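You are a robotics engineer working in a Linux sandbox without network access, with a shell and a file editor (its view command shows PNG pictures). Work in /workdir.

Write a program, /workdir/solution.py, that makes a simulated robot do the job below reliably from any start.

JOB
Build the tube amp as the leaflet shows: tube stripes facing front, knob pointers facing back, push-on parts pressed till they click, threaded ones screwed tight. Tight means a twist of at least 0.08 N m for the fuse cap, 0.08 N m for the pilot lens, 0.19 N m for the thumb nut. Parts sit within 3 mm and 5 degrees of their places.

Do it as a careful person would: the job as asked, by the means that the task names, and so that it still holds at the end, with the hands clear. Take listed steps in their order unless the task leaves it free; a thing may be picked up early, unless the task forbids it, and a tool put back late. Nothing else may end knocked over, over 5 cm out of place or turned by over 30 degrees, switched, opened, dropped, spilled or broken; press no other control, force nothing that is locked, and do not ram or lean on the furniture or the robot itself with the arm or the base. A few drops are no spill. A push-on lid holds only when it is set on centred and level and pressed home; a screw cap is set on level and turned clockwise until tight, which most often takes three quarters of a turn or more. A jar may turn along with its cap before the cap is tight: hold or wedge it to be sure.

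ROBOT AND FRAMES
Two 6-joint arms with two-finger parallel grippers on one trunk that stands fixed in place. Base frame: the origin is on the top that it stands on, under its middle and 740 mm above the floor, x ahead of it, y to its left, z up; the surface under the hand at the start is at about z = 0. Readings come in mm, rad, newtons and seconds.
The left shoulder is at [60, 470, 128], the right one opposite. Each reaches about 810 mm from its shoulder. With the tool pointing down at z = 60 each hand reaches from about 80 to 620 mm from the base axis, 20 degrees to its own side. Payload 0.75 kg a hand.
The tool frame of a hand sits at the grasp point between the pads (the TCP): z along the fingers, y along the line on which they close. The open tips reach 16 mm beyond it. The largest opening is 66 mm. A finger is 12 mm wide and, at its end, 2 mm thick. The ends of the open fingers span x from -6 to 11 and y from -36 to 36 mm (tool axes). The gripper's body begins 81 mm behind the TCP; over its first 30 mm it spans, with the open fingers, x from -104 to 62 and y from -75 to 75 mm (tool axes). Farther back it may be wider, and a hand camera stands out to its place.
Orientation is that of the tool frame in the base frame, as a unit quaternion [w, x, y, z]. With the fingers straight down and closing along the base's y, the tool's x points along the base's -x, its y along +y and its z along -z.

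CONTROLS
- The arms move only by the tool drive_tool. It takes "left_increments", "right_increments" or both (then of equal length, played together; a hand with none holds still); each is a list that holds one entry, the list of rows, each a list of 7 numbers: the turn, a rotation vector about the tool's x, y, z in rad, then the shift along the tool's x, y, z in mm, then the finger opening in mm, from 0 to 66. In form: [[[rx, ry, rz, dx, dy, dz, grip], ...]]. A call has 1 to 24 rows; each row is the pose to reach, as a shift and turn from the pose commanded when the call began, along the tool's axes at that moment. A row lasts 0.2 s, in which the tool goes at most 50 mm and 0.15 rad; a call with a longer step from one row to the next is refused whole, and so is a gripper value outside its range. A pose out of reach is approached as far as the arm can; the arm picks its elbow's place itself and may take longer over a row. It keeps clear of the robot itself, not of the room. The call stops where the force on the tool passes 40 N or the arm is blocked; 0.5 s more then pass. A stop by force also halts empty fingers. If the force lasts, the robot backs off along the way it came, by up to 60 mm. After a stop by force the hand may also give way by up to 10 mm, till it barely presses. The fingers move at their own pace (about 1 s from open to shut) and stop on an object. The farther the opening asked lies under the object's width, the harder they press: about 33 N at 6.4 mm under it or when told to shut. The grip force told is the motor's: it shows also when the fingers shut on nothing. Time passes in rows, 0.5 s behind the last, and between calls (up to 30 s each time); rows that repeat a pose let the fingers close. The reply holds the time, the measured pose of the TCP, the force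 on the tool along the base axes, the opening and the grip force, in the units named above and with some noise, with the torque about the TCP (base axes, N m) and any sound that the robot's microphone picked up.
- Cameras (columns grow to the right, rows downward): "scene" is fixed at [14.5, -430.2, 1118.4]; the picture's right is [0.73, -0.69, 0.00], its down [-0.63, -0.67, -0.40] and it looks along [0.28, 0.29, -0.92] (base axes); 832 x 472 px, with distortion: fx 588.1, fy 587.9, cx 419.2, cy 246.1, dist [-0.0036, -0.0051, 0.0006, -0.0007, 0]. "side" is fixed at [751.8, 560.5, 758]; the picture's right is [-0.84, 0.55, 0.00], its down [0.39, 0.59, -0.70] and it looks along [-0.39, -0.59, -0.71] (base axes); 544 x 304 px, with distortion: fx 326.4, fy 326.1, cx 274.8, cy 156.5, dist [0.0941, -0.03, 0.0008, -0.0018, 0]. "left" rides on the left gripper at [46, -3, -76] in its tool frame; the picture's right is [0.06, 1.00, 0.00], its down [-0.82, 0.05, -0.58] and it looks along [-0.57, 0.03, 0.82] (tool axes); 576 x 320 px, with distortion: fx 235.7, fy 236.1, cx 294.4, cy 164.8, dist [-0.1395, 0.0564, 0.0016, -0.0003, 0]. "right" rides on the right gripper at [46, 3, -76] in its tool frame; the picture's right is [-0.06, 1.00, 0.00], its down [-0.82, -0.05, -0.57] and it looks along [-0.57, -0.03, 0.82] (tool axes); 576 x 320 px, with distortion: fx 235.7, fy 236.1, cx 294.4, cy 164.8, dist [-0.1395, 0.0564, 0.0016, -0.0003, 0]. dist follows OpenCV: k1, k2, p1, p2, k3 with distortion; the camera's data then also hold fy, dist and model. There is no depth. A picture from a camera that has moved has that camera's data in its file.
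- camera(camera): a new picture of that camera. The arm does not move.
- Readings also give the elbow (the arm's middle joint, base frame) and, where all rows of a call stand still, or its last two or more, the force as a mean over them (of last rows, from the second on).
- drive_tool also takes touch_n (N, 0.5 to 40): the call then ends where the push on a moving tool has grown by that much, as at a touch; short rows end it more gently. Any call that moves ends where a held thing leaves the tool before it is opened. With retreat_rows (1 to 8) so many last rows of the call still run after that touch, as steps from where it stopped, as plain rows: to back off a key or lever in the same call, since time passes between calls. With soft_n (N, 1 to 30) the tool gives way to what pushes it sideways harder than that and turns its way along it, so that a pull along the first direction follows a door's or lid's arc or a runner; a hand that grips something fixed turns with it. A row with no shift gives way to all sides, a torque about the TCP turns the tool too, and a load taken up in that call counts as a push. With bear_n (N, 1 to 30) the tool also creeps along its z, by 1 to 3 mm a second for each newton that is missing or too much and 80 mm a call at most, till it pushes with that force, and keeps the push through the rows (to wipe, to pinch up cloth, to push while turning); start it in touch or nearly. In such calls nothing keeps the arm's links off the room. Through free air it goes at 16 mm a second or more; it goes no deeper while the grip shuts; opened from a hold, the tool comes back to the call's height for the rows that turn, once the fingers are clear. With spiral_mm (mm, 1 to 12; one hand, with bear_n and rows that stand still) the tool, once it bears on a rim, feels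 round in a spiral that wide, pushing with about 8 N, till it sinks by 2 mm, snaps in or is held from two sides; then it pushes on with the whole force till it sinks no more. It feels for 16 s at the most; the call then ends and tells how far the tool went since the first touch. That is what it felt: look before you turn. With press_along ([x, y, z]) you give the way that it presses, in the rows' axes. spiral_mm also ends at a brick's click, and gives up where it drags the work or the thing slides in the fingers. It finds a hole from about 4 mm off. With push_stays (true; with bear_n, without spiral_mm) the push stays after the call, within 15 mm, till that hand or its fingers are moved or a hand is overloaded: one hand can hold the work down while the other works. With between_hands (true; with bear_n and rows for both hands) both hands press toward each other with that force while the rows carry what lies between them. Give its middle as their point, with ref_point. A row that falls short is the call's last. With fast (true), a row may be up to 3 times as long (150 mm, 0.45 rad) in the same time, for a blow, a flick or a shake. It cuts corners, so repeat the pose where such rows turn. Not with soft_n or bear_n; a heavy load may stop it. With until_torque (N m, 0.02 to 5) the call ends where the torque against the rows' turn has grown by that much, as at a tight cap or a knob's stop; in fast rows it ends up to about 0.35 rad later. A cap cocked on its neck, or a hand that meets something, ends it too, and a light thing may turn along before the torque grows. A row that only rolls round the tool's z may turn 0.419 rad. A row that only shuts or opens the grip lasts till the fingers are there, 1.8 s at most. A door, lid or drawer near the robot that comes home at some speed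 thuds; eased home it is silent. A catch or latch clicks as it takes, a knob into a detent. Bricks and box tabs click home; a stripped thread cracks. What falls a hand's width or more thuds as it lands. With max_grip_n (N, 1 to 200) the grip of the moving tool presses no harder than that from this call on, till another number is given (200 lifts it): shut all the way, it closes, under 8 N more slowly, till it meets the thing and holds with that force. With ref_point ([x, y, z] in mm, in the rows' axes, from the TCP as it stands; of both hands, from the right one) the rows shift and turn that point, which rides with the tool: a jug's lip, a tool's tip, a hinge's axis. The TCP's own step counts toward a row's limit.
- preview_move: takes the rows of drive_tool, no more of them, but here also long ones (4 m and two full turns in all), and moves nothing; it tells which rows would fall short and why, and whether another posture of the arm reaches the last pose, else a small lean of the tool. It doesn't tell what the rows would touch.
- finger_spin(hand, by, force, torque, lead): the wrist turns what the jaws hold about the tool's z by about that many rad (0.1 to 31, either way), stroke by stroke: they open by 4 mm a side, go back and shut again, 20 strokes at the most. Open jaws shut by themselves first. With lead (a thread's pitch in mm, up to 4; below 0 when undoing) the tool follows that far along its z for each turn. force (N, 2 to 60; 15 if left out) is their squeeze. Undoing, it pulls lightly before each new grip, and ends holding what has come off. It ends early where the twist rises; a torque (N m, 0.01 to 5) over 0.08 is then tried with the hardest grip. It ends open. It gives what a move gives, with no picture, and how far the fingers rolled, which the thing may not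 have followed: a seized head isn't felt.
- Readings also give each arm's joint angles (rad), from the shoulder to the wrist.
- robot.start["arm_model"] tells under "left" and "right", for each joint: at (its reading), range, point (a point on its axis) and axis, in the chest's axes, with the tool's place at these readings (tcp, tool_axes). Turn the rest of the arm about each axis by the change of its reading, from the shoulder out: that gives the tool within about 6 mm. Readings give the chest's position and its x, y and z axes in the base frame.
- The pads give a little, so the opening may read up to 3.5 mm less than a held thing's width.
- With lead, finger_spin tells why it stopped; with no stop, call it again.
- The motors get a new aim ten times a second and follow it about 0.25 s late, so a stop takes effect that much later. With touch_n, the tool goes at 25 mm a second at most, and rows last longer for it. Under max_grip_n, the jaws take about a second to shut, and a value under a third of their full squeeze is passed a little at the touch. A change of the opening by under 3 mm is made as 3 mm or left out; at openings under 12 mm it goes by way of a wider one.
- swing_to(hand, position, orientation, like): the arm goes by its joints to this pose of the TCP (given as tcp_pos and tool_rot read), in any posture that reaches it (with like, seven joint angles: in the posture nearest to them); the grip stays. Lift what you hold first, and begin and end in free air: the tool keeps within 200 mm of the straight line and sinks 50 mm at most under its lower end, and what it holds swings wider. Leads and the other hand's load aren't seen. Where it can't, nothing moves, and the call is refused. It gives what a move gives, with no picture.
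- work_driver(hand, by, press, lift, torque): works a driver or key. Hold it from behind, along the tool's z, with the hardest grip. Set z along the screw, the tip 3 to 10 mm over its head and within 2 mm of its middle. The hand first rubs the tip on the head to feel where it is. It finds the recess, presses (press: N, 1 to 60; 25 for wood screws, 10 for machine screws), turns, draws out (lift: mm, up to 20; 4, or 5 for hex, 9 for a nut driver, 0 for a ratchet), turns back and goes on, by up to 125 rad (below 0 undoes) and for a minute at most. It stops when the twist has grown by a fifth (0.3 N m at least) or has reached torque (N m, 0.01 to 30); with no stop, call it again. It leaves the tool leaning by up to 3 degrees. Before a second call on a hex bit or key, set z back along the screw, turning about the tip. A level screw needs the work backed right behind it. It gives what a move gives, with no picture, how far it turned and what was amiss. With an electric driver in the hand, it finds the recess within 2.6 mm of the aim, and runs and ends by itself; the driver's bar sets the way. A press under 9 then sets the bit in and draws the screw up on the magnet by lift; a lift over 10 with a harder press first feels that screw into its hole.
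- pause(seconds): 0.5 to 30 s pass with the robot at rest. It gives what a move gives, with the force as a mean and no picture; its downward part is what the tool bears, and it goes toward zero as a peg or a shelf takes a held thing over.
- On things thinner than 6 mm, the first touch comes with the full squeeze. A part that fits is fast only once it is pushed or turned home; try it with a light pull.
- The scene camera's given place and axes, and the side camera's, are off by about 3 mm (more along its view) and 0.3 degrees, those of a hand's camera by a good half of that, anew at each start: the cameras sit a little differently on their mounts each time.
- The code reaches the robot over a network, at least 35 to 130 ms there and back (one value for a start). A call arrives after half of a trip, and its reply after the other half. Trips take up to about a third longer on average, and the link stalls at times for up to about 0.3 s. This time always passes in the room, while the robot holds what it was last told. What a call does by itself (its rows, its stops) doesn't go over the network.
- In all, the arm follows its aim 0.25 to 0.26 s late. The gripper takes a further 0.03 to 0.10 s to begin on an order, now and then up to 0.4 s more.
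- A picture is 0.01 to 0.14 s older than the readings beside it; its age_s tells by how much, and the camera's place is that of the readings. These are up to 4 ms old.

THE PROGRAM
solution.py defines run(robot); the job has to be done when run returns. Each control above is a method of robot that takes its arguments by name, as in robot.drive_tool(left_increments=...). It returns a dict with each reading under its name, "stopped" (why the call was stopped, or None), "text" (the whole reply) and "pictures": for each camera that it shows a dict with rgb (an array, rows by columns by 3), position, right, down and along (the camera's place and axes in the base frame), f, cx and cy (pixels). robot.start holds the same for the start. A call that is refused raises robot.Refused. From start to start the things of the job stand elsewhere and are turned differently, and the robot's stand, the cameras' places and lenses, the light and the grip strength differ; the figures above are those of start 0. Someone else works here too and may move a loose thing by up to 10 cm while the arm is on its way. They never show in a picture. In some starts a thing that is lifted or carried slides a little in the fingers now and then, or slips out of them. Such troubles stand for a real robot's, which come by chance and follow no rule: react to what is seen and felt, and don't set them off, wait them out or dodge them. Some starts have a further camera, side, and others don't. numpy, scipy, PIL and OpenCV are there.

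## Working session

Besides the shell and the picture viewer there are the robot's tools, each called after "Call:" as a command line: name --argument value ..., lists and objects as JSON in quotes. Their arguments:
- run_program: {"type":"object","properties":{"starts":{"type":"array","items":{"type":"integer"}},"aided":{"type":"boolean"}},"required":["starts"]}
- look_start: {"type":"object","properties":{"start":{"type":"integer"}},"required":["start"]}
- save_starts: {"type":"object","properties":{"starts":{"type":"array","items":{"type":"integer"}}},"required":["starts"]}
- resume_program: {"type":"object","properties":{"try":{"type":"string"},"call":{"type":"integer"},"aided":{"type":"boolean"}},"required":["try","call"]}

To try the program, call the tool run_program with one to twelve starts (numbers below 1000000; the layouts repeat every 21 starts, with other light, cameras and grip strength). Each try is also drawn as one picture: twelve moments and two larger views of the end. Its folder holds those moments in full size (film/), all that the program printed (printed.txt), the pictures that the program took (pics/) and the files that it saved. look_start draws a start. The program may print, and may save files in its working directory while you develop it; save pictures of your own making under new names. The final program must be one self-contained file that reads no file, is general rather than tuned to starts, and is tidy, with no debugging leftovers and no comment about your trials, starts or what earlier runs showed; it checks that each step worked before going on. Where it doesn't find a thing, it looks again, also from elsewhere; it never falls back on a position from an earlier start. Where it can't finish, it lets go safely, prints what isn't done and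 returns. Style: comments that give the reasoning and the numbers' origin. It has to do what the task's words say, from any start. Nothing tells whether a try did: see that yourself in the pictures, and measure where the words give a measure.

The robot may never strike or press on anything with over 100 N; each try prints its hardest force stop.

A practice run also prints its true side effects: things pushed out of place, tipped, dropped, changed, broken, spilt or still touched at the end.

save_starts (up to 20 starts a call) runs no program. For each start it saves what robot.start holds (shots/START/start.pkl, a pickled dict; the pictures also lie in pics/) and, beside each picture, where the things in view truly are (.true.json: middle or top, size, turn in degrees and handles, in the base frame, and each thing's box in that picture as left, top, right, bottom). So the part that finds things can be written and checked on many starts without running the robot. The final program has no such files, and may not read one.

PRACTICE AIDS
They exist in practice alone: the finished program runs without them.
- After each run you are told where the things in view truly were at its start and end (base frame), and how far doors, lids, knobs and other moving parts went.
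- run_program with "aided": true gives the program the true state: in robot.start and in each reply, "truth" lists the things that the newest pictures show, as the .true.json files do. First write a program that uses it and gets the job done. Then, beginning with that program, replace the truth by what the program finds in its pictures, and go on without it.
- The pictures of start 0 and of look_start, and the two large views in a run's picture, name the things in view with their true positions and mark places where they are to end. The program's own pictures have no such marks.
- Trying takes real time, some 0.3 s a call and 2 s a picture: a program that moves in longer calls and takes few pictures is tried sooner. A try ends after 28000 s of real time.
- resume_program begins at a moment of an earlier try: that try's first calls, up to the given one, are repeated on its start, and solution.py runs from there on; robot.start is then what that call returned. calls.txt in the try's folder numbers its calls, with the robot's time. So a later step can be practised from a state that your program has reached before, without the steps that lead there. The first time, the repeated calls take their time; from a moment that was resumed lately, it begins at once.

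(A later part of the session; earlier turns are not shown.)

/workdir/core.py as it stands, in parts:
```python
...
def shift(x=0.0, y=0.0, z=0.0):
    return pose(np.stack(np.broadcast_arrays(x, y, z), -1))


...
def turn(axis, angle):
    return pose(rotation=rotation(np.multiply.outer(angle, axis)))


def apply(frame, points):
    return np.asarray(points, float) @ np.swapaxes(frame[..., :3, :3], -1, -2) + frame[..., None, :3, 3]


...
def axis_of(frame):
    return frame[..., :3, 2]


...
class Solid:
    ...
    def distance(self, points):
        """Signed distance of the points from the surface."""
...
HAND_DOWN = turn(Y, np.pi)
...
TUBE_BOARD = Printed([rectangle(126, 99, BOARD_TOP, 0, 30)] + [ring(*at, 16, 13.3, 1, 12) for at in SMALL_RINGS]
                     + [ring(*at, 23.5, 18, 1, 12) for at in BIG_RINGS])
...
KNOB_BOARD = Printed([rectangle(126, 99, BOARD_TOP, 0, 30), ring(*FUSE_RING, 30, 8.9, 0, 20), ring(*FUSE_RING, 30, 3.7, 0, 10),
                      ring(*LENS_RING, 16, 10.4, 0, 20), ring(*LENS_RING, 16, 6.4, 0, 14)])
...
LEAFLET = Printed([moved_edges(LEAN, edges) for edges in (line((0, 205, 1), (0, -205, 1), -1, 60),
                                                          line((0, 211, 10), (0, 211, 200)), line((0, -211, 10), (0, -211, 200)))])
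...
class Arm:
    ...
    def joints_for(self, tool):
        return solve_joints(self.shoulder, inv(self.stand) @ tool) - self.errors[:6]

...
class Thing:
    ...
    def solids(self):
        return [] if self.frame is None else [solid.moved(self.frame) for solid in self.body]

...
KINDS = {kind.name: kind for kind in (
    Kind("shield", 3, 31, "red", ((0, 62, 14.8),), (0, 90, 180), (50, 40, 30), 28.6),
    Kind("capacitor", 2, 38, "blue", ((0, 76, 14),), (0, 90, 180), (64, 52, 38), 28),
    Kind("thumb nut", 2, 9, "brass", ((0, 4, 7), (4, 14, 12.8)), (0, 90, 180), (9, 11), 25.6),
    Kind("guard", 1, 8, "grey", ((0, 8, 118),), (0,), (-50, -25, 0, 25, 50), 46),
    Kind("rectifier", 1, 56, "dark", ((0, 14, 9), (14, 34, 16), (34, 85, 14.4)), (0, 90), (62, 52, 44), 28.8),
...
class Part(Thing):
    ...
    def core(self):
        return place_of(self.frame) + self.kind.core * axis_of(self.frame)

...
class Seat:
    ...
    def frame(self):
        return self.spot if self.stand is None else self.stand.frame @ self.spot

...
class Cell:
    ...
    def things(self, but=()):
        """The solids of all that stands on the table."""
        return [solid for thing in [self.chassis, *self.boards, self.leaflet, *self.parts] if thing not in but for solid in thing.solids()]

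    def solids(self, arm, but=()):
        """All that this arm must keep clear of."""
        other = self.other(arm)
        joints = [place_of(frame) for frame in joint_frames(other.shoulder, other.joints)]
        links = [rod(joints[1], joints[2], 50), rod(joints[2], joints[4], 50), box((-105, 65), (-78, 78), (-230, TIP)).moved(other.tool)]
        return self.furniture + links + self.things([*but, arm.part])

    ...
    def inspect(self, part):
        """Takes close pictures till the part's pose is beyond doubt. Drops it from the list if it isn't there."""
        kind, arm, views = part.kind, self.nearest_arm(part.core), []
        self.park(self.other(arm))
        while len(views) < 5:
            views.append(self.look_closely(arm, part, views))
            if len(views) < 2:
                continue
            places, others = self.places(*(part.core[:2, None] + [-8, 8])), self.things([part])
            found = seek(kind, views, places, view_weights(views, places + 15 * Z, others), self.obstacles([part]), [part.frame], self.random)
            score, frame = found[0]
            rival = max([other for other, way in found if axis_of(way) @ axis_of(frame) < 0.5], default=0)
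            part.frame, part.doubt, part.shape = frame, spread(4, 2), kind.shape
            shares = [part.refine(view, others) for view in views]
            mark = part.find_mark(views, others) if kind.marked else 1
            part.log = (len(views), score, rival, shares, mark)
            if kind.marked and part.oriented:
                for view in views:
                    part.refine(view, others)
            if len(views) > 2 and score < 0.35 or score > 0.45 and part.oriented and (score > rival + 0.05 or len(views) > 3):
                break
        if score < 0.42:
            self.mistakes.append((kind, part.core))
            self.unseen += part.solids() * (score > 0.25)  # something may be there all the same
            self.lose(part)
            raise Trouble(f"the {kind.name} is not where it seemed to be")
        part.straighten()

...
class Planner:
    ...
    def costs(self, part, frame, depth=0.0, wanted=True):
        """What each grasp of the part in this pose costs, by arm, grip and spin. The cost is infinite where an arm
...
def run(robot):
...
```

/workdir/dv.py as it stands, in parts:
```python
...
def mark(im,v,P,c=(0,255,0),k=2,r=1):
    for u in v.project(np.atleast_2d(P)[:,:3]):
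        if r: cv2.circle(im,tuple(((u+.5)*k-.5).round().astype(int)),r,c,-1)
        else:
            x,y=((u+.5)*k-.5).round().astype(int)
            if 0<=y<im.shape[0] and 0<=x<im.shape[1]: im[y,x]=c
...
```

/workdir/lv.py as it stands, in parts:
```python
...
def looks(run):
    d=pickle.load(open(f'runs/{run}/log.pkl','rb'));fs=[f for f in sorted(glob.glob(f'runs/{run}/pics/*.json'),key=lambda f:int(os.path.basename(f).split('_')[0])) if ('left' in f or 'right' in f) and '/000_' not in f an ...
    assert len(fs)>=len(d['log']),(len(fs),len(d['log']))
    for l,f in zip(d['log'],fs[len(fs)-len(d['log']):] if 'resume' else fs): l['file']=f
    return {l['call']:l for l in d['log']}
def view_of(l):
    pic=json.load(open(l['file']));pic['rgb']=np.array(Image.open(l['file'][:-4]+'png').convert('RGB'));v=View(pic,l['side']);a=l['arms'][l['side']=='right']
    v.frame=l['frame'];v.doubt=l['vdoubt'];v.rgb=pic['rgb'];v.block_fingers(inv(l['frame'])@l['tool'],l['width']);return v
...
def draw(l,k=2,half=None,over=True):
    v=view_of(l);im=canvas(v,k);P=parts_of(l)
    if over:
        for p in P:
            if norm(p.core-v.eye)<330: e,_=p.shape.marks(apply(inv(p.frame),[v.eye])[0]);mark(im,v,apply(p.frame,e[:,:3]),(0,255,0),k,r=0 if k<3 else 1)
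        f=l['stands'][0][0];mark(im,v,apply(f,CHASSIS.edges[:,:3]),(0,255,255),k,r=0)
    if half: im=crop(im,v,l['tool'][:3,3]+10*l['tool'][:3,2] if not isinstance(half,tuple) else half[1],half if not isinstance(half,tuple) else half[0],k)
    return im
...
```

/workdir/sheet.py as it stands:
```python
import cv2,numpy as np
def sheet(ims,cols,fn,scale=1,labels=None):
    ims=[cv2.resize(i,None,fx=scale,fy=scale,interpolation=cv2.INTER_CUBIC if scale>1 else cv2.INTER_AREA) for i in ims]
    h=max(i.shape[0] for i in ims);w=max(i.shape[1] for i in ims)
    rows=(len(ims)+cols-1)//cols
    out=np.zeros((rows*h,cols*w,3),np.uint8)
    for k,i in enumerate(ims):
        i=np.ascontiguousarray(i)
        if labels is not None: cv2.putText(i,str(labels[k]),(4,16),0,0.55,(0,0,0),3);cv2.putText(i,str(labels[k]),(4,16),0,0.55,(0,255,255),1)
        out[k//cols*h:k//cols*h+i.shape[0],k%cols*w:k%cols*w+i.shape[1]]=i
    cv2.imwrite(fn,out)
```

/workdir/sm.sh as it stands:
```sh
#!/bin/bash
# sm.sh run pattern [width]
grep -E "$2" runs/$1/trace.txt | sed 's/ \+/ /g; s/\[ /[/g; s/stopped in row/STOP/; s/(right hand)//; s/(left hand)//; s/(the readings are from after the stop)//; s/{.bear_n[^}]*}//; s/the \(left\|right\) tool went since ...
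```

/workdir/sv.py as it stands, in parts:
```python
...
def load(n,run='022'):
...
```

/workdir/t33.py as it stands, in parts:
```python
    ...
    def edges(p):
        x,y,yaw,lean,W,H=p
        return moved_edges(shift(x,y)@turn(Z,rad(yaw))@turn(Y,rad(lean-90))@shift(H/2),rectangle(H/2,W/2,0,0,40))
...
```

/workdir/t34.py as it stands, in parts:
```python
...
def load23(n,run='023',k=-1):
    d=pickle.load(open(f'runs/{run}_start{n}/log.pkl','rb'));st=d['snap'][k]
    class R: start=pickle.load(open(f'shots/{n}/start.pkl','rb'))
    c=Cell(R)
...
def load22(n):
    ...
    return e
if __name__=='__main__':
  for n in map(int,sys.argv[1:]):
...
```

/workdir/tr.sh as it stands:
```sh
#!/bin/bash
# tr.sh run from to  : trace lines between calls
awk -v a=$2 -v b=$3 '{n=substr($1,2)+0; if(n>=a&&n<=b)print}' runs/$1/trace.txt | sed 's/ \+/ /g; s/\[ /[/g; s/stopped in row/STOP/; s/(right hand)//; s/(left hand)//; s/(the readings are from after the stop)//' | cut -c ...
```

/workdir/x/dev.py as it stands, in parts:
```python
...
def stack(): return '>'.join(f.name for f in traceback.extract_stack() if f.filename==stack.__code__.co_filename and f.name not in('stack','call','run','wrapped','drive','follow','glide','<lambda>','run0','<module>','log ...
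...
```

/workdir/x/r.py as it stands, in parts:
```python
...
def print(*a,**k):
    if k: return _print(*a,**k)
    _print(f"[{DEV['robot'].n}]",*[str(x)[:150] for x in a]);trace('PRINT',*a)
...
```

Call:
run_program --starts '[3,9,15,16]' --aided true

```text
start 3: the program ran to its end; ended at 525 s after 194 calls; force stops 0; side effects: none; picture: runs/031_start3/film.png
truly, at the start (base frame, mm): amp chassis middle [268.0, -109.0, 90.0], turned 165.0 degrees; tube guard middle [340.0, -455.0, 24.0], turned 0.0 degrees; small tube middle [244.0, 307.0, 38.0], turned -90.0 degrees; tube shield middle [372.0, 307.0, 39.0], turned -90.0 degrees; small tube middle [244.0, 245.0, 38.0], turned -90.0 degrees; tube shield middle [415.0, 338.0, 23.0], turned -179.0 degrees; small tube middle [244.0, 183.0, 38.0], turned -90.0 degrees; tube shield middle [372.0, 183.0, 39.0], turned -90.0 degrees; power tube middle [308.0, 245.0, 56.0], turned -65.0 degrees; power tube middle [308.0, 183.0, 56.0], turned -125.0 degrees; rectifier tube middle [308.0, 307.0, 52.0], turned -75.0 degrees; filter capacitor middle [424.0, 237.0, 22.0], turned 85.0 degrees; filter capacitor middle [456.0, 186.0, 22.0], turned -78.0 degrees; amp knob middle [264.0, -338.0, 17.0], turned 3.0 degrees; amp knob middle [305.0, -327.0, 17.0], turned -60.0 degrees; amp knob middle [352.0, -339.0, 17.0], turned 170.0 degrees
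truly, at the end (base frame, mm): amp chassis middle [268.0, -109.0, 90.0], turned 165.0 degrees; tube guard middle [340.0, -455.0, 24.0], turned 0.0 degrees; small tube middle [244.0, 307.0, 38.0], turned -90.0 degrees; tube shield middle [372.0, 307.0, 39.0], turned -90.0 degrees; small tube middle [244.0, 245.0, 38.0], turned -90.0 degrees; tube shield middle [415.0, 338.0, 23.0], turned -179.0 degrees; small tube middle [244.0, 183.0, 38.0], turned -90.0 degrees; tube shield middle [372.0, 183.0, 39.0], turned -90.0 degrees; power tube middle [308.0, 245.0, 56.0], turned -65.0 degrees; power tube middle [308.0, 183.0, 56.0], turned -125.0 degrees; rectifier tube middle [308.0, 307.0, 52.0], turned -75.0 degrees; filter capacitor middle [424.0, 237.0, 22.0], turned 85.0 degrees; filter capacitor middle [456.0, 186.0, 22.0], turned -78.0 degrees; amp knob middle [264.0, -338.0, 17.0], turned 3.0 degrees; amp knob middle [305.0, -327.0, 17.0], turned -60.0 degrees; amp knob middle [352.0, -339.0, 17.0], turned 170.0 degrees
[135] Trouble: the fingers find no room at the fuse cap.
[150] Trouble: the fingers find no room at the fuse cap.
[159] Trouble: the fingers find no room at the fuse cap.
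[167] Trouble: the fingers find no room at the fuse cap.
[176] Trouble: the fingers find no room at the fuse cap.
[184] Trouble: the fingers find no room at the fuse cap.
[192] Trouble: the fingers find no room at the fuse cap.
[192] GAVE UP the tries are used up
['known@130'] 1 cpu 88 wall 510

start 9: the program ran to its end; ended at 1330 s after 661 calls; force stops 0; side effects: none; picture: runs/031_start9/film.png
truly, at the start (base frame, mm): amp chassis middle [320.0, -44.0, 90.0], turned -169.0 degrees; tube guard middle [340.0, -455.0, 24.0], turned 0.0 degrees; small tube middle [231.0, 309.0, 38.0], turned -87.0 degrees; tube shield middle [376.0, 325.0, 23.0], turned 129.0 degrees; small tube middle [234.0, 247.0, 38.0], turned -87.0 degrees; tube shield middle [359.0, 199.0, 23.0], turned 9.0 degrees; small tube middle [237.0, 185.0, 38.0], turned -87.0 degrees; tube shield middle [436.0, 165.0, 23.0], turned -96.0 degrees; power tube middle [298.0, 250.0, 56.0], turned -62.0 degrees; power tube middle [301.0, 188.0, 56.0], turned -122.0 degrees; rectifier tube middle [294.0, 312.0, 52.0], turned -72.0 degrees; filter capacitor middle [438.0, 341.0, 22.0], turned 146.0 degrees; filter capacitor middle [429.0, 272.0, 22.0], turned 82.0 degrees; amp knob middle [250.0, -318.0, 17.0], turned -69.0 degrees; amp knob middle [305.0, -327.0, 17.0], turned -60.0 degrees; amp knob middle [365.0, -327.0, 17.0], turned -20.0 degrees
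truly, at the end (base frame, mm): amp chassis middle [320.0, -43.0, 90.0], turned -169.0 degrees; tube guard middle [339.0, -456.0, 24.0], turned 0.0 degrees; small tube middle [231.0, 309.0, 38.0], turned -87.0 degrees; tube shield middle [376.0, 325.0, 23.0], turned 129.0 degrees; small tube middle [234.0, 247.0, 38.0], turned -87.0 degrees; tube shield middle [359.0, 199.0, 23.0], turned 9.0 degrees; small tube middle [237.0, 185.0, 38.0], turned -87.0 degrees; tube shield middle [436.0, 165.0, 23.0], turned -96.0 degrees; power tube middle [298.0, 250.0, 56.0], turned -62.0 degrees; power tube middle [301.0, 188.0, 56.0], turned -122.0 degrees; rectifier tube middle [294.0, 312.0, 52.0], turned -72.0 degrees; filter capacitor middle [438.0, 341.0, 22.0], turned 146.0 degrees; filter capacitor middle [429.0, 272.0, 22.0], turned 82.0 degrees; amp knob middle [249.0, -319.0, 17.0], turned -69.0 degrees; amp knob middle [304.0, -328.0, 17.0], turned -60.0 degrees; amp knob middle [364.0, -328.0, 17.0], turned -20.0 degrees
[325] Trouble: the pilot lens does not go into its place.
[380] Trouble: the pilot lens does not go into its place.
[436] Trouble: the pilot lens does not go into its place.
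[489] Trouble: the pilot lens does not go into its place.
[544] Trouble: the pilot lens does not go into its place.
[599] Trouble: the pilot lens does not go into its place.
[651] Trouble: the pilot lens does not go into its place.
[651] GAVE UP the tries are used up
['0@252'] 2 cpu 119 wall 1439

start 15: the program ran to its end; ended at 898 s after 373 calls; force stops 0; side effects: none; picture: runs/031_start15/film.png
truly, at the start (base frame, mm): amp chassis middle [305.0, -60.0, 90.0], turned 0.0 degrees; tube guard middle [340.0, -455.0, 24.0], turned 0.0 degrees; small tube middle [240.0, 307.0, 38.0], turned -90.0 degrees; tube shield middle [432.0, 158.0, 23.0], turned -75.0 degrees; small tube middle [240.0, 245.0, 38.0], turned -90.0 degrees; tube shield middle [368.0, 244.0, 39.0], turned -90.0 degrees; small tube middle [240.0, 183.0, 38.0], turned -90.0 degrees; tube shield middle [368.0, 182.0, 39.0], turned -90.0 degrees; power tube middle [304.0, 244.0, 56.0], turned -65.0 degrees; power tube middle [304.0, 182.0, 56.0], turned -125.0 degrees; rectifier tube middle [304.0, 306.0, 52.0], turned -75.0 degrees; filter capacitor middle [358.0, 324.0, 22.0], turned -32.0 degrees; filter capacitor middle [432.0, 213.0, 46.0], turned -90.0 degrees; amp knob middle [245.0, -327.0, 17.0], turned -140.0 degrees; amp knob middle [305.0, -327.0, 17.0], turned -60.0 degrees; amp knob middle [365.0, -327.0, 17.0], turned -20.0 degrees
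truly, at the end (base frame, mm): amp chassis middle [305.0, -60.0, 90.0], turned 0.0 degrees; tube guard middle [340.0, -455.0, 24.0], turned 0.0 degrees; small tube middle [240.0, 307.0, 38.0], turned -90.0 degrees; tube shield middle [432.0, 158.0, 23.0], turned -75.0 degrees; small tube middle [240.0, 245.0, 38.0], turned -90.0 degrees; tube shield middle [368.0, 244.0, 39.0], turned -90.0 degrees; small tube middle [240.0, 183.0, 38.0], turned -90.0 degrees; tube shield middle [368.0, 182.0, 39.0], turned -90.0 degrees; power tube middle [304.0, 244.0, 56.0], turned -65.0 degrees; power tube middle [304.0, 182.0, 56.0], turned -125.0 degrees; rectifier tube middle [304.0, 306.0, 52.0], turned -75.0 degrees; filter capacitor middle [358.0, 324.0, 22.0], turned -32.0 degrees; filter capacitor middle [432.0, 213.0, 46.0], turned -90.0 degrees; amp knob middle [378.0, -132.0, 68.0], turned -2.0 degrees; amp knob middle [242.0, -393.0, 17.0], turned -57.0 degrees; amp knob middle [339.0, -132.0, 68.0], turned 1.0 degrees
CRASH TypeError("can't multiply sequence by non-int of type 'numpy.bool'") [('push_on', 1873), ('bring', 1849), ('wrapped', 2051), ('inspect', 1529)]
['3@365'] 5 cpu 90 wall 911

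start 16: the program ran to its end; ended at 533 s after 192 calls; force stops 0; side effects: none; picture: runs/031_start16/film.png
truly, at the start (base frame, mm): amp chassis middle [268.0, -47.0, 90.0], turned 7.0 degrees; tube guard middle [340.0, -455.0, 24.0], turned 0.0 degrees; small tube middle [244.0, 307.0, 38.0], turned -90.0 degrees; tube shield middle [368.0, 317.0, 23.0], turned -79.0 degrees; small tube middle [244.0, 245.0, 38.0], turned -90.0 degrees; tube shield middle [372.0, 245.0, 39.0], turned -90.0 degrees; small tube middle [244.0, 183.0, 38.0], turned -90.0 degrees; tube shield middle [449.0, 186.0, 23.0], turned -129.0 degrees; power tube middle [308.0, 245.0, 56.0], turned -65.0 degrees; power tube middle [308.0, 183.0, 56.0], turned -125.0 degrees; rectifier tube middle [308.0, 307.0, 52.0], turned -75.0 degrees; filter capacitor middle [463.0, 330.0, 22.0], turned -82.0 degrees; filter capacitor middle [433.0, 244.0, 22.0], turned -51.0 degrees; amp knob middle [244.0, -314.0, 17.0], turned 150.0 degrees; amp knob middle [305.0, -327.0, 17.0], turned -60.0 degrees; amp knob middle [365.0, -327.0, 17.0], turned -20.0 degrees
truly, at the end (base frame, mm): amp chassis middle [268.0, -47.0, 90.0], turned 7.0 degrees; tube guard middle [340.0, -455.0, 24.0], turned 0.0 degrees; small tube middle [244.0, 307.0, 38.0], turned -90.0 degrees; tube shield middle [368.0, 317.0, 23.0], turned -79.0 degrees; small tube middle [244.0, 245.0, 38.0], turned -90.0 degrees; tube shield middle [372.0, 245.0, 39.0], turned -90.0 degrees; small tube middle [244.0, 183.0, 38.0], turned -90.0 degrees; tube shield middle [449.0, 186.0, 23.0], turned -129.0 degrees; power tube middle [308.0, 245.0, 56.0], turned -65.0 degrees; power tube middle [308.0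, 183.0, 56.0], turned -125.0 degrees; rectifier tube middle [308.0, 307.0, 52.0], turned -75.0 degrees; filter capacitor middle [463.0, 330.0, 22.0], turned -82.0 degrees; filter capacitor middle [433.0, 244.0, 22.0], turned -51.0 degrees; amp knob middle [244.0, -314.0, 17.0], turned 150.0 degrees; amp knob middle [305.0, -327.0, 17.0], turned -60.0 degrees; amp knob middle [365.0, -327.0, 17.0], turned -20.0 degrees
[139] Trouble: the fingers find no room at the fuse cap.
[147] Trouble: the fingers find no room at the fuse cap.
[156] Trouble: the fingers find no room at the fuse cap.
[163] Trouble: the fingers find no room at the fuse cap.
[172] Trouble: the fingers find no room at the fuse cap.
[182] Trouble: the fingers find no room at the fuse cap.
[190] Trouble: the fingers find no room at the fuse cap.
[190] GAVE UP the tries are used up
['known@131'] 1 cpu 84 wall 506
```

```bash
sed -n '15,21p;141,147p' /tmp/mon.txt
```

```text
17:54:58
%CPU   RSS COMMAND
Mem:            3984         721        3195          13         291        3263
18:03:58
%CPU   RSS COMMAND
 0.5     0 [kswapd0]
Mem:            3984         960        2909          13         339        3024
```

```bash
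cd /workdir; sed -i 's/part.solids() \* (score > 0.25)/part.solids() if score > 0.25 else []/' src/f_cell.py; for s in 3 16; do ./sm.sh 031_start$s "INSPECT|FIND_PARTS" | head -3; done; ./sm.sh 031_start9 "INSPECT|PLAN|SET_IN|feel|SIGHT|CHECK|STROKE" 150 | sed -n '1,60p'
```

```text
[130] FIND_PARTS missing []
[135] INSPECT fuse cap@[406. -348. 20.] ax[-70. 72. 0.] [200.0, 49.0, 30.0, [81.0, 80.0], 100.0] 
[150] INSPECT fuse cap@[406. -348. 21.] ax[-71. 71. -0.] [500.0, 48.0, 29.0, [72.0, 78.0, 82.0, 64.0, 76.0], 100.0] 
[131] FIND_PARTS missing []
[139] INSPECT fuse cap@[441. -311. 21.] ax[-95. -32. -0.] [300.0, 48.0, 36.0, [81.0, 74.0, 79.0], 100.0] 
[147] INSPECT fuse cap@[440. -311. 21.] ax[-95. -32. -0.] [200.0, 51.0, 38.0, [82.0, 78.0], 100.0] 
[135] INSPECT fuse cap@[427. -332. 39.] ax[-0. -0. 100.] [200.0, 46.0, 26.0, [93.0, 76.0], 100.0] 
[135] PLAN fuse cap right cost 6.7 tilt 45/45 at [0.6 -1.7 29.8] to [128. 216. 12.1] stroke 0.0
[140] SIGHT True 0.83 moved [1.6 0.9 -1.2 -0.8 1.3 -0.7] 
[149] SIGHT True 0.85 moved [1.5 -0.5 0.1 0.3 -0.1 0.3] 
[151] SET_IN rel[0.4 1.1 -1.8] tilt0.3 yaw-110
[163] INSPECT fuse cap@[130. 187. 13.] ax[-1. -100. -0.] [200.0, 58.0, 39.0, [90.0, 87.0], 100.0] 
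[163] PLAN fuse cap left cost 3.9 tilt 30/60 at [-2.2 0.2 29.3] to seat stroke 1.0
[166] SIGHT True 0.60 moved [0.5 0.2 -0.5 -1.7 0.6 0.1] 
[173] SIGHT True 0.80 moved [0.2 -0. -0. -0.1 0. -0.2] 
[175] SIGHT True 0.82 moved [-0.4 -0.1 0. -0. -0.2 0. ] 
[178] SET_IN rel[0.3 -0.5 4.9] tilt0.2 yaw100
[180] STROKE False rel[0.1 -0.7 5.2] tilt0.4 yaw40
[182] PLAN_STROKE left cost 0.8 tilt 0 stroke 5.6
[186] SIGHT True 0.87 moved [1. -0.4 0. -0. 0.3 -0.1] rel[-0. -0.3 3.9] tilt1.1 yaw40 
[196] STROKE False rel[-0.1 -0.1 2.5] tilt0.4 yaw80
[198] PLAN_STROKE left cost 0.7 tilt 15 stroke 3.1
[202] SIGHT True 0.76 moved [0. -0.6 0. 0. 0.1 0. ] rel[-0. -0.1 2.6] tilt0.6 yaw80 
[212] STROKE False rel[-0.2 -0.9 3.7] tilt0.4 yaw-100
[214] PLAN_STROKE left cost 0.7 tilt 15 stroke 3.1
[217] SIGHT True 0.84 moved [-1. 1.8 -0. -1.7 -0.5 -0.3] rel[1.8 0.2 3.7] tilt2.0 yaw-100 
[223] STROKE False rel[-0.7 -1.2 3. ] tilt0.3 yaw80
[225] PLAN_STROKE left cost 0.7 tilt 15 stroke 3.1
[229] SIGHT True 0.75 moved [-0.6 2.1 -0.1 -1.8 -0.3 -0.3] rel[1.8 -0. 2.9] tilt2.2 yaw79 
[235] STROKE False rel[-0.8 -1. 2. ] tilt0.1 yaw-100
[237] PLAN_STROKE left cost 0.8 tilt 0 stroke 5.6
[241] SIGHT True 0.84 moved [0.8 -0.6 -0. 0.2 0.5 -0.1] rel[-0.3 -0.5 0.8] tilt1.0 yaw-100 
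[248] STROKE True rel[-0. -1.6 0.1] tilt0.2 yaw93
[249] STROKE True rel[-0.1 -1.2 0.1] tilt0.3 yaw90
[252] SIGHT True 0.82 moved [0.1 0.1 0. 0.1 0. -0.3] rel[-0.1 -0. -0.1] tilt0.2 yaw90 
[252] CHECK_SEATED -0.1 rel[-0.1 -0. -0.1] tilt0.2 yaw90 
[265] INSPECT pilot lens@[493. -381. 11.] ax[65. -5. -76.] [500.0, 44.0, 29.0, [76.0, 70.0, 69.0, 77.0, 70.0], 100.0] 
[265] PLAN pilot lens right cost 15.7 tilt 8/45 at [-1.8 0. 10.7] to [72.5 -231. 11.7] stroke 0.0
[267] SIGHT True 0.71 moved [0.3 0.1 0.3 -0.2 -0.4 -0.2] 
[277] SIGHT True 0.60 moved [-3.1 -1.3 -0. -0.1 0.9 -0.5] 
[279] SET_IN rel[-3.4 0.7 -1.1] tilt0.3 yaw1
[287] INSPECT pilot lens@[80. -243. 12.] ax[48. -88. 0.] [200.0, 54.0, 38.0, [79.0, 72.0], 100.0] 
[287] PLAN pilot lens right cost 3.3 tilt 30/60 at [-2.1 0.3 13.8] to [425.8 -387.8 7.9] stroke 0.0
[291] SIGHT True 0.69 moved [-0.4 -0.1 1.5 0.7 -0.7 -0.4] 
[300] SIGHT True 0.84 moved [-1. 0.1 -0. -0.3 0. -0.8] 
[302] SIGHT True 0.84 moved [-0. -0. 0. -0.1 0.6 -0.4] 
[309] SIGHT True 0.72 moved [-0.3 -0. 0. -0. 0. 0.2] 
[318] SIGHT True 0.76 moved [-0.6 0.1 -0.1 -0.1 -0.5 0.3] 
[325] SET_IN TROUBLE the pilot lens does not go into its place
[330] SIGHT True 0.69 moved [-0.5 -0.2 0.1 -0.3 0.1 -1.3] 
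[332] SET_IN rel[1. 0.6 -0.6] tilt0.4 yaw0
[341] INSPECT pilot lens@[80. -243. 12.] ax[51. -86. 0.] [200.0, 50.0, 39.0, [88.0, 63.0], 100.0] 
[341] PLAN pilot lens right cost 3.3 tilt 30/60 at [-2.1 0.5 13.8] to [425.8 -387.8 7.9] stroke 0.0
[345] SIGHT True 0.67 moved [-0.5 -0.5 -0.4 1.5 -0.2 -0.6] 
[353] SIGHT True 0.79 moved [-0.7 0.1 -0. -0.3 0.2 -1.1] 
[356] SIGHT True 0.69 moved [-0.3 -0. 0. -0. 0.1 -0.1] 
[364] SIGHT True 0.79 moved [0.4 0. -0. -0. 0.2 -0.1] 
[373] SIGHT True 0.69 moved [-0. 0. -0. -0. 0.2 -0. ] 
[380] SET_IN TROUBLE the pilot lens does not go into its place
[385] SIGHT True 0.71 moved [-0.9 -0.5 0.1 -0. -0.4 -0.7] 
[387] SET_IN rel[0.1 1.2 0.1] tilt0.4 yaw0
[397] INSPECT pilot lens@[81. -243. 13.] ax[52. -85. -0.] [200.0, 54.0, 44.0, [78.0, 70.0], 100.0] 
[397] PLAN pilot lens right cost 3.2 tilt 30/60 at [-2.1 0.5 13.8] to [425.8 -387.8 7.9] stroke 0.0
[401] SIGHT True 0.69 moved [-0. 0.1 -0.6 1.6 -0.1 -0.5] 
[408] SIGHT True 0.70 moved [-1.1 0.1 0.1 -0.4 -0.4 -0.6] 
[410] SIGHT True 0.79 moved [0.2 -0. 0. 0. 0. -0.3] 
```

```bash
cd /workdir && ./tr.sh 031_start9 299 318 135 | grep -v "look"; sed -i 's/fs\[len(fs)-len(d\[.log.\]):\] if .resume. else fs/fs[len(fs)-len(d["log"]):]/' lv.py; cat > t39.py <<'E'
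from lv import *
ims=[]
for run,cs in(('031_start3',(133,135)),('031_start16',(137,139)),('031_start9',(302,309))):
    L=looks(run)
    for c in cs:
        c=min(L,key=lambda k:abs(k-c));l=L[c];im=draw(l,2);v=view_of(l)
        for f,sh in zip(l['stands'][1:],(TUBE_BOARD,KNOB_BOARD,LEAFLET)): mark(im,v,apply(f[0],sh.edges[:,:3]),(255,0,0),2,1)
        ims.append(im)
sheet(ims,2,'v/a.png',.62)
E
python3 t39.py
```

```text
[299] r set_in>travel 2 t721 p[-41. 347.8 44.6] w23.0 F[2. 2.3 3.8] Tz-0.01/-0.09 
[300] SIGHT True 0.84 moved [-1. 0.1 -0. -0.3 0. -0.8] 
[301] r set_in>settle 2 t722 p[-42.6 347.2 37.2] w23.0 F[1.9 0.7 5.2] Tz-0.03/-0.13 
[302] SIGHT True 0.84 moved [-0. -0. 0. -0.1 0.6 -0.4] 
[303] r set_in>move_to 5 t724 p[-42.5 347.4 32.2] w23.0 F[-6. -3.1 7.4] Tz-0.03/0.06 
[304] r set_in>move_to 3 t726 p[-43.4 348.5 32. ] w23.0 F[-12.1 -4.2 10.1] Tz-0.05/0.18 
[305] r bring>set_in 6 t727 p[-43.6 348.4 31.7] w23.0 F[-12.5 -2.9 21.8] Tz-0.05/0.10 
[306] r set_in>relax 2 t728 p[-43.6 348.4 31.8] w23.0 F[-7. -2. 6.4] Tz0.01/0.18 
[307] r set_in>move_to 3 t730 p[-43.6 348.8 34. ] w23.0 F[-2.1 -0.8 -4.5] Tz0.03/0.06 
[308] r set_in>settle 2 t731 p[-42.9 349.5 37.6] w23.0 F[10.4 7.1 -4.1] Tz0.04/-0.19 
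[309] SIGHT True 0.72 moved [-0.3 -0. 0. -0. 0. 0.2] 
[310] r set_in>settle 2 t732 p[-42.6 349. 37.2] w23.0 F[6.5 4.6 -4.8] Tz0.02/-0.09 
[311] r set_in>move_to 5 t734 p[-43.4 348.7 34.5] w23.0 F[-0.3 -0.2 3.4] Tz-0.00/-0.05 
[312] r bring>set_in 3 t735 p[-42.7 349. 32.1] w23.0 F[-6.8 -5.6 4. ] Tz0.05/0.07 
[313] r set_in>move_to 3 t736 p[-44. 349.4 32.2] w23.0 F[-7.6 -4.3 8.4] Tz-0.08/0.10 
[314] r bring>set_in 6 t738 p[-44.2 349.2 32. ] w23.0 F[-5.9 -3.2 19.4] Tz-0.14/0.02 
[315] r set_in>relax 2 t739 p[-44.2 349.2 32.1] w23.0 F[-1. 0.9 4.2] Tz-0.07/0.02 
[316] r set_in>move_to 3 t740 p[-43.4 349. 34.2] w23.0 F[0.2 0.9 -5.8] Tz0.03/0.17 
[317] r set_in>settle 2 t741 p[-42.8 349.5 39.3] w23.0 F[2.1 0.5 -5.6] Tz0.05/0.13 
[318] SIGHT True 0.76 moved [-0.6 0.1 -0.1 -0.1 -0.5 0.3] 
```

View /workdir/v/a.png

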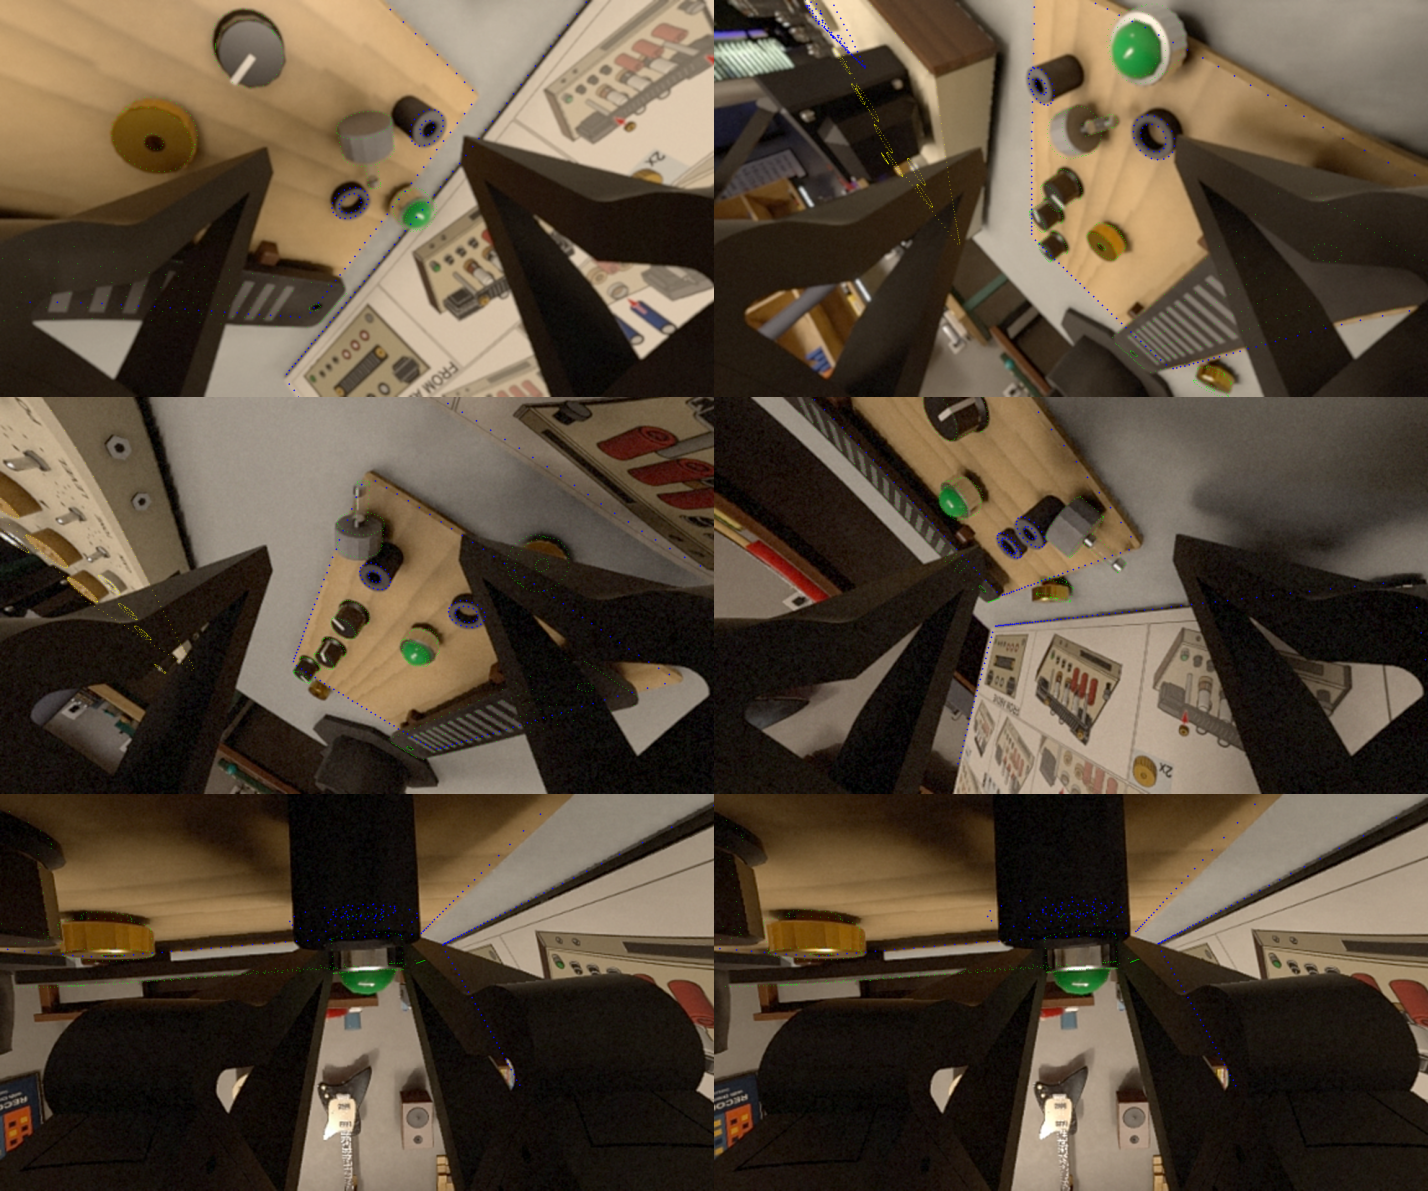

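```bash
cd /workdir && cat t34.py | head -32; cat > t40.py <<'E'
from dv import *
import t34
from sv import *
def from_run(run,k=0):
    d=pickle.load(open(f'runs/{run}/log.pkl','rb'));n=int(run.split('start')[1])%21
    class R: start=dict(pickle.load(open(f'shots/{n}/start.pkl','rb')),**d['start'])
    c=Cell(R);st=d['snap'][k] if k<100 else [l for l in d['log'] if l['call']<=k][-1]
    for a,x in zip(c.arms,st['arms']): a.errors,a.doubt=x['errors'],x['doubt'];a.joints=a.joints_for(shift(200,np.sign(a.shoulder[1])*560,300)@HAND_DOWN)
    for s,(f,x) in zip((c.chassis,*c.boards,c.leaflet),st['stands']): s.frame,s.doubt=f,x
    for x in st['parts']:
        p=Part(KINDS[x['kind']],x['frame']);c.parts.append(p)
        if x['seat'] is not None: p.seat=c.seats[x['seat']]
    c.unseen=[];return c
def top(c,p,half=70,k=3):
    g=np.stack(np.meshgrid(np.arange(-half,half,1/k),np.arange(half,-half,-1/k)),-1)+p.core[:2];H=np.zeros(g.shape[:2]);M=H.copy()
    near=[s for s in c.things([p]) if s.distance(p.core)<half*1.5]
    for z in (4,12,20,28,40,54):
        P=np.dstack([g,np.full(H.shape,z)])
        for s in near: H[s.distance(P)<0]=z
    for s in p.solids(): M[s.distance(np.dstack([g,np.full(H.shape,p.core[2])]))<0]=1
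    im=np.repeat((240-3.5*H)[...,None],3,2).astype(np.uint8);im[M>0]=(60,60,230);return im
def wedged(c):
    P=Planner(c);out=[]
    for p in c.parts:
        lv=turn(Z,np.arctan2(-p.frame[2,1],-p.frame[2,0])*(abs(p.frame[2,2])<.98))
        if not p.seat and np.isinf(P.costs(p,p.frame@lv)).all(): out.append(p)
    return out
def cells():
    for n in (2,6,7,18,13): yield n,t34.load22(n)
    for r in('031_start3','031_start16','031_start9','031_start15'): yield r[9:],from_run(r)
if __name__=='__main__':
    ims=[];tags=[]
    for n,c in cells():
        for p in wedged(c): ims.append(top(c,p,65,2));tags.append(f'{n} {p.kind.name}');print(n,p.kind.name,p.core.round(),axis_of(p.frame))
    sheet(ims,5,'v/a.png',1,tags)
E
python3 t40.py
```

```text
# offline planner test on survey states
import sys,time,pickle
from core import *
np.set_printoptions(precision=1,suppress=True,linewidth=200)
def load23(n,run='023',k=-1):
    d=pickle.load(open(f'runs/{run}_start{n}/log.pkl','rb'));st=d['snap'][k]
    class R: start=pickle.load(open(f'shots/{n}/start.pkl','rb'))
    c=Cell(R)
    for a,x in zip(c.arms,st['arms']): a.errors,a.doubt=x['errors'],x['doubt']
    for s,(f,dd) in zip((c.chassis,*c.boards,c.leaflet),st['stands']): s.frame,s.doubt=f,dd
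    c.unseen=[];c.parts=[Part(KINDS[p['kind']],p['frame']) for p in st['parts']];return c
def load22(n):
    import os,sv
    c,views,T,d=sv.load(n);fn=f'runs/022_start{n}/parts.pkl'
    if not os.path.exists(fn):
        views=[v for v in views if v.camera!='scene'];c.leaflet.search([v for v in views if v.eye[1]<-150],(460,580),(-480,-340),(-16,17))
        c.find_parts([v for v in views if v.camera!='scene'],FIELD_X,FIELD_Y);pickle.dump(([(p.kind.name,p.frame) for p in c.parts],[s.frame for s in(*c.boards,c.leaflet)]),open(fn,'wb'))
    P,S=pickle.load(open(fn,'rb'));import core
    class R: start=d['start']
    e=Cell(R);e.unseen=[];e.parts=[Part(KINDS[k],f) for k,f in P];e.chassis.frame=c.chassis.frame
    for a,b in zip(e.arms,c.arms): a.errors=b.errors
    for s,f in zip((*e.boards,e.leaflet),S): s.frame=f
    return e
if __name__=='__main__':
  for n in map(int,sys.argv[1:]):
    c=load23(n,k=0) if n in(0,5,8,10) else load22(n);P=Planner(c);t0=time.process_time();out=[]
    for seat in chassis_seats(c.chassis):
        ps=[p for p in c.parts if p.kind is seat.kind and p.seat is None]
        if not ps: out.append(seat.kind.name[:5]+':none');continue
        for p in ps: p.straighten()
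        p=min(ps,key=lambda p:P.costs(p,p.frame).min());s=seat.kind.name[:5]+':'
        if p.kind.marked: p.shape=Marked(p.kind.shape);p.frame=p.frame@turn(Z,c.random.uniform(0,7))
2 power tube [227. 136.  16.] [-1. -0. -0.]
2 fuse cap [307. 186.  26.] [-0.1  0.1  1. ]
6 shield [392. 127.  12.] [-1.  0.  0.]
7 fuse cap [ 499. -391.   -4.] [-0.1 -0.1 -1. ]
18 shield [447. 329.  23.] [ 0.1 -1.   0. ]
13 small tube [387. 123.  60.] [-0.   0.1  1. ]
3 fuse cap [ 406. -349.   22.] [-0.7  0.7  0. ]
16 fuse cap [ 441. -311.   19.] [-0.9 -0.3  0. ]
```

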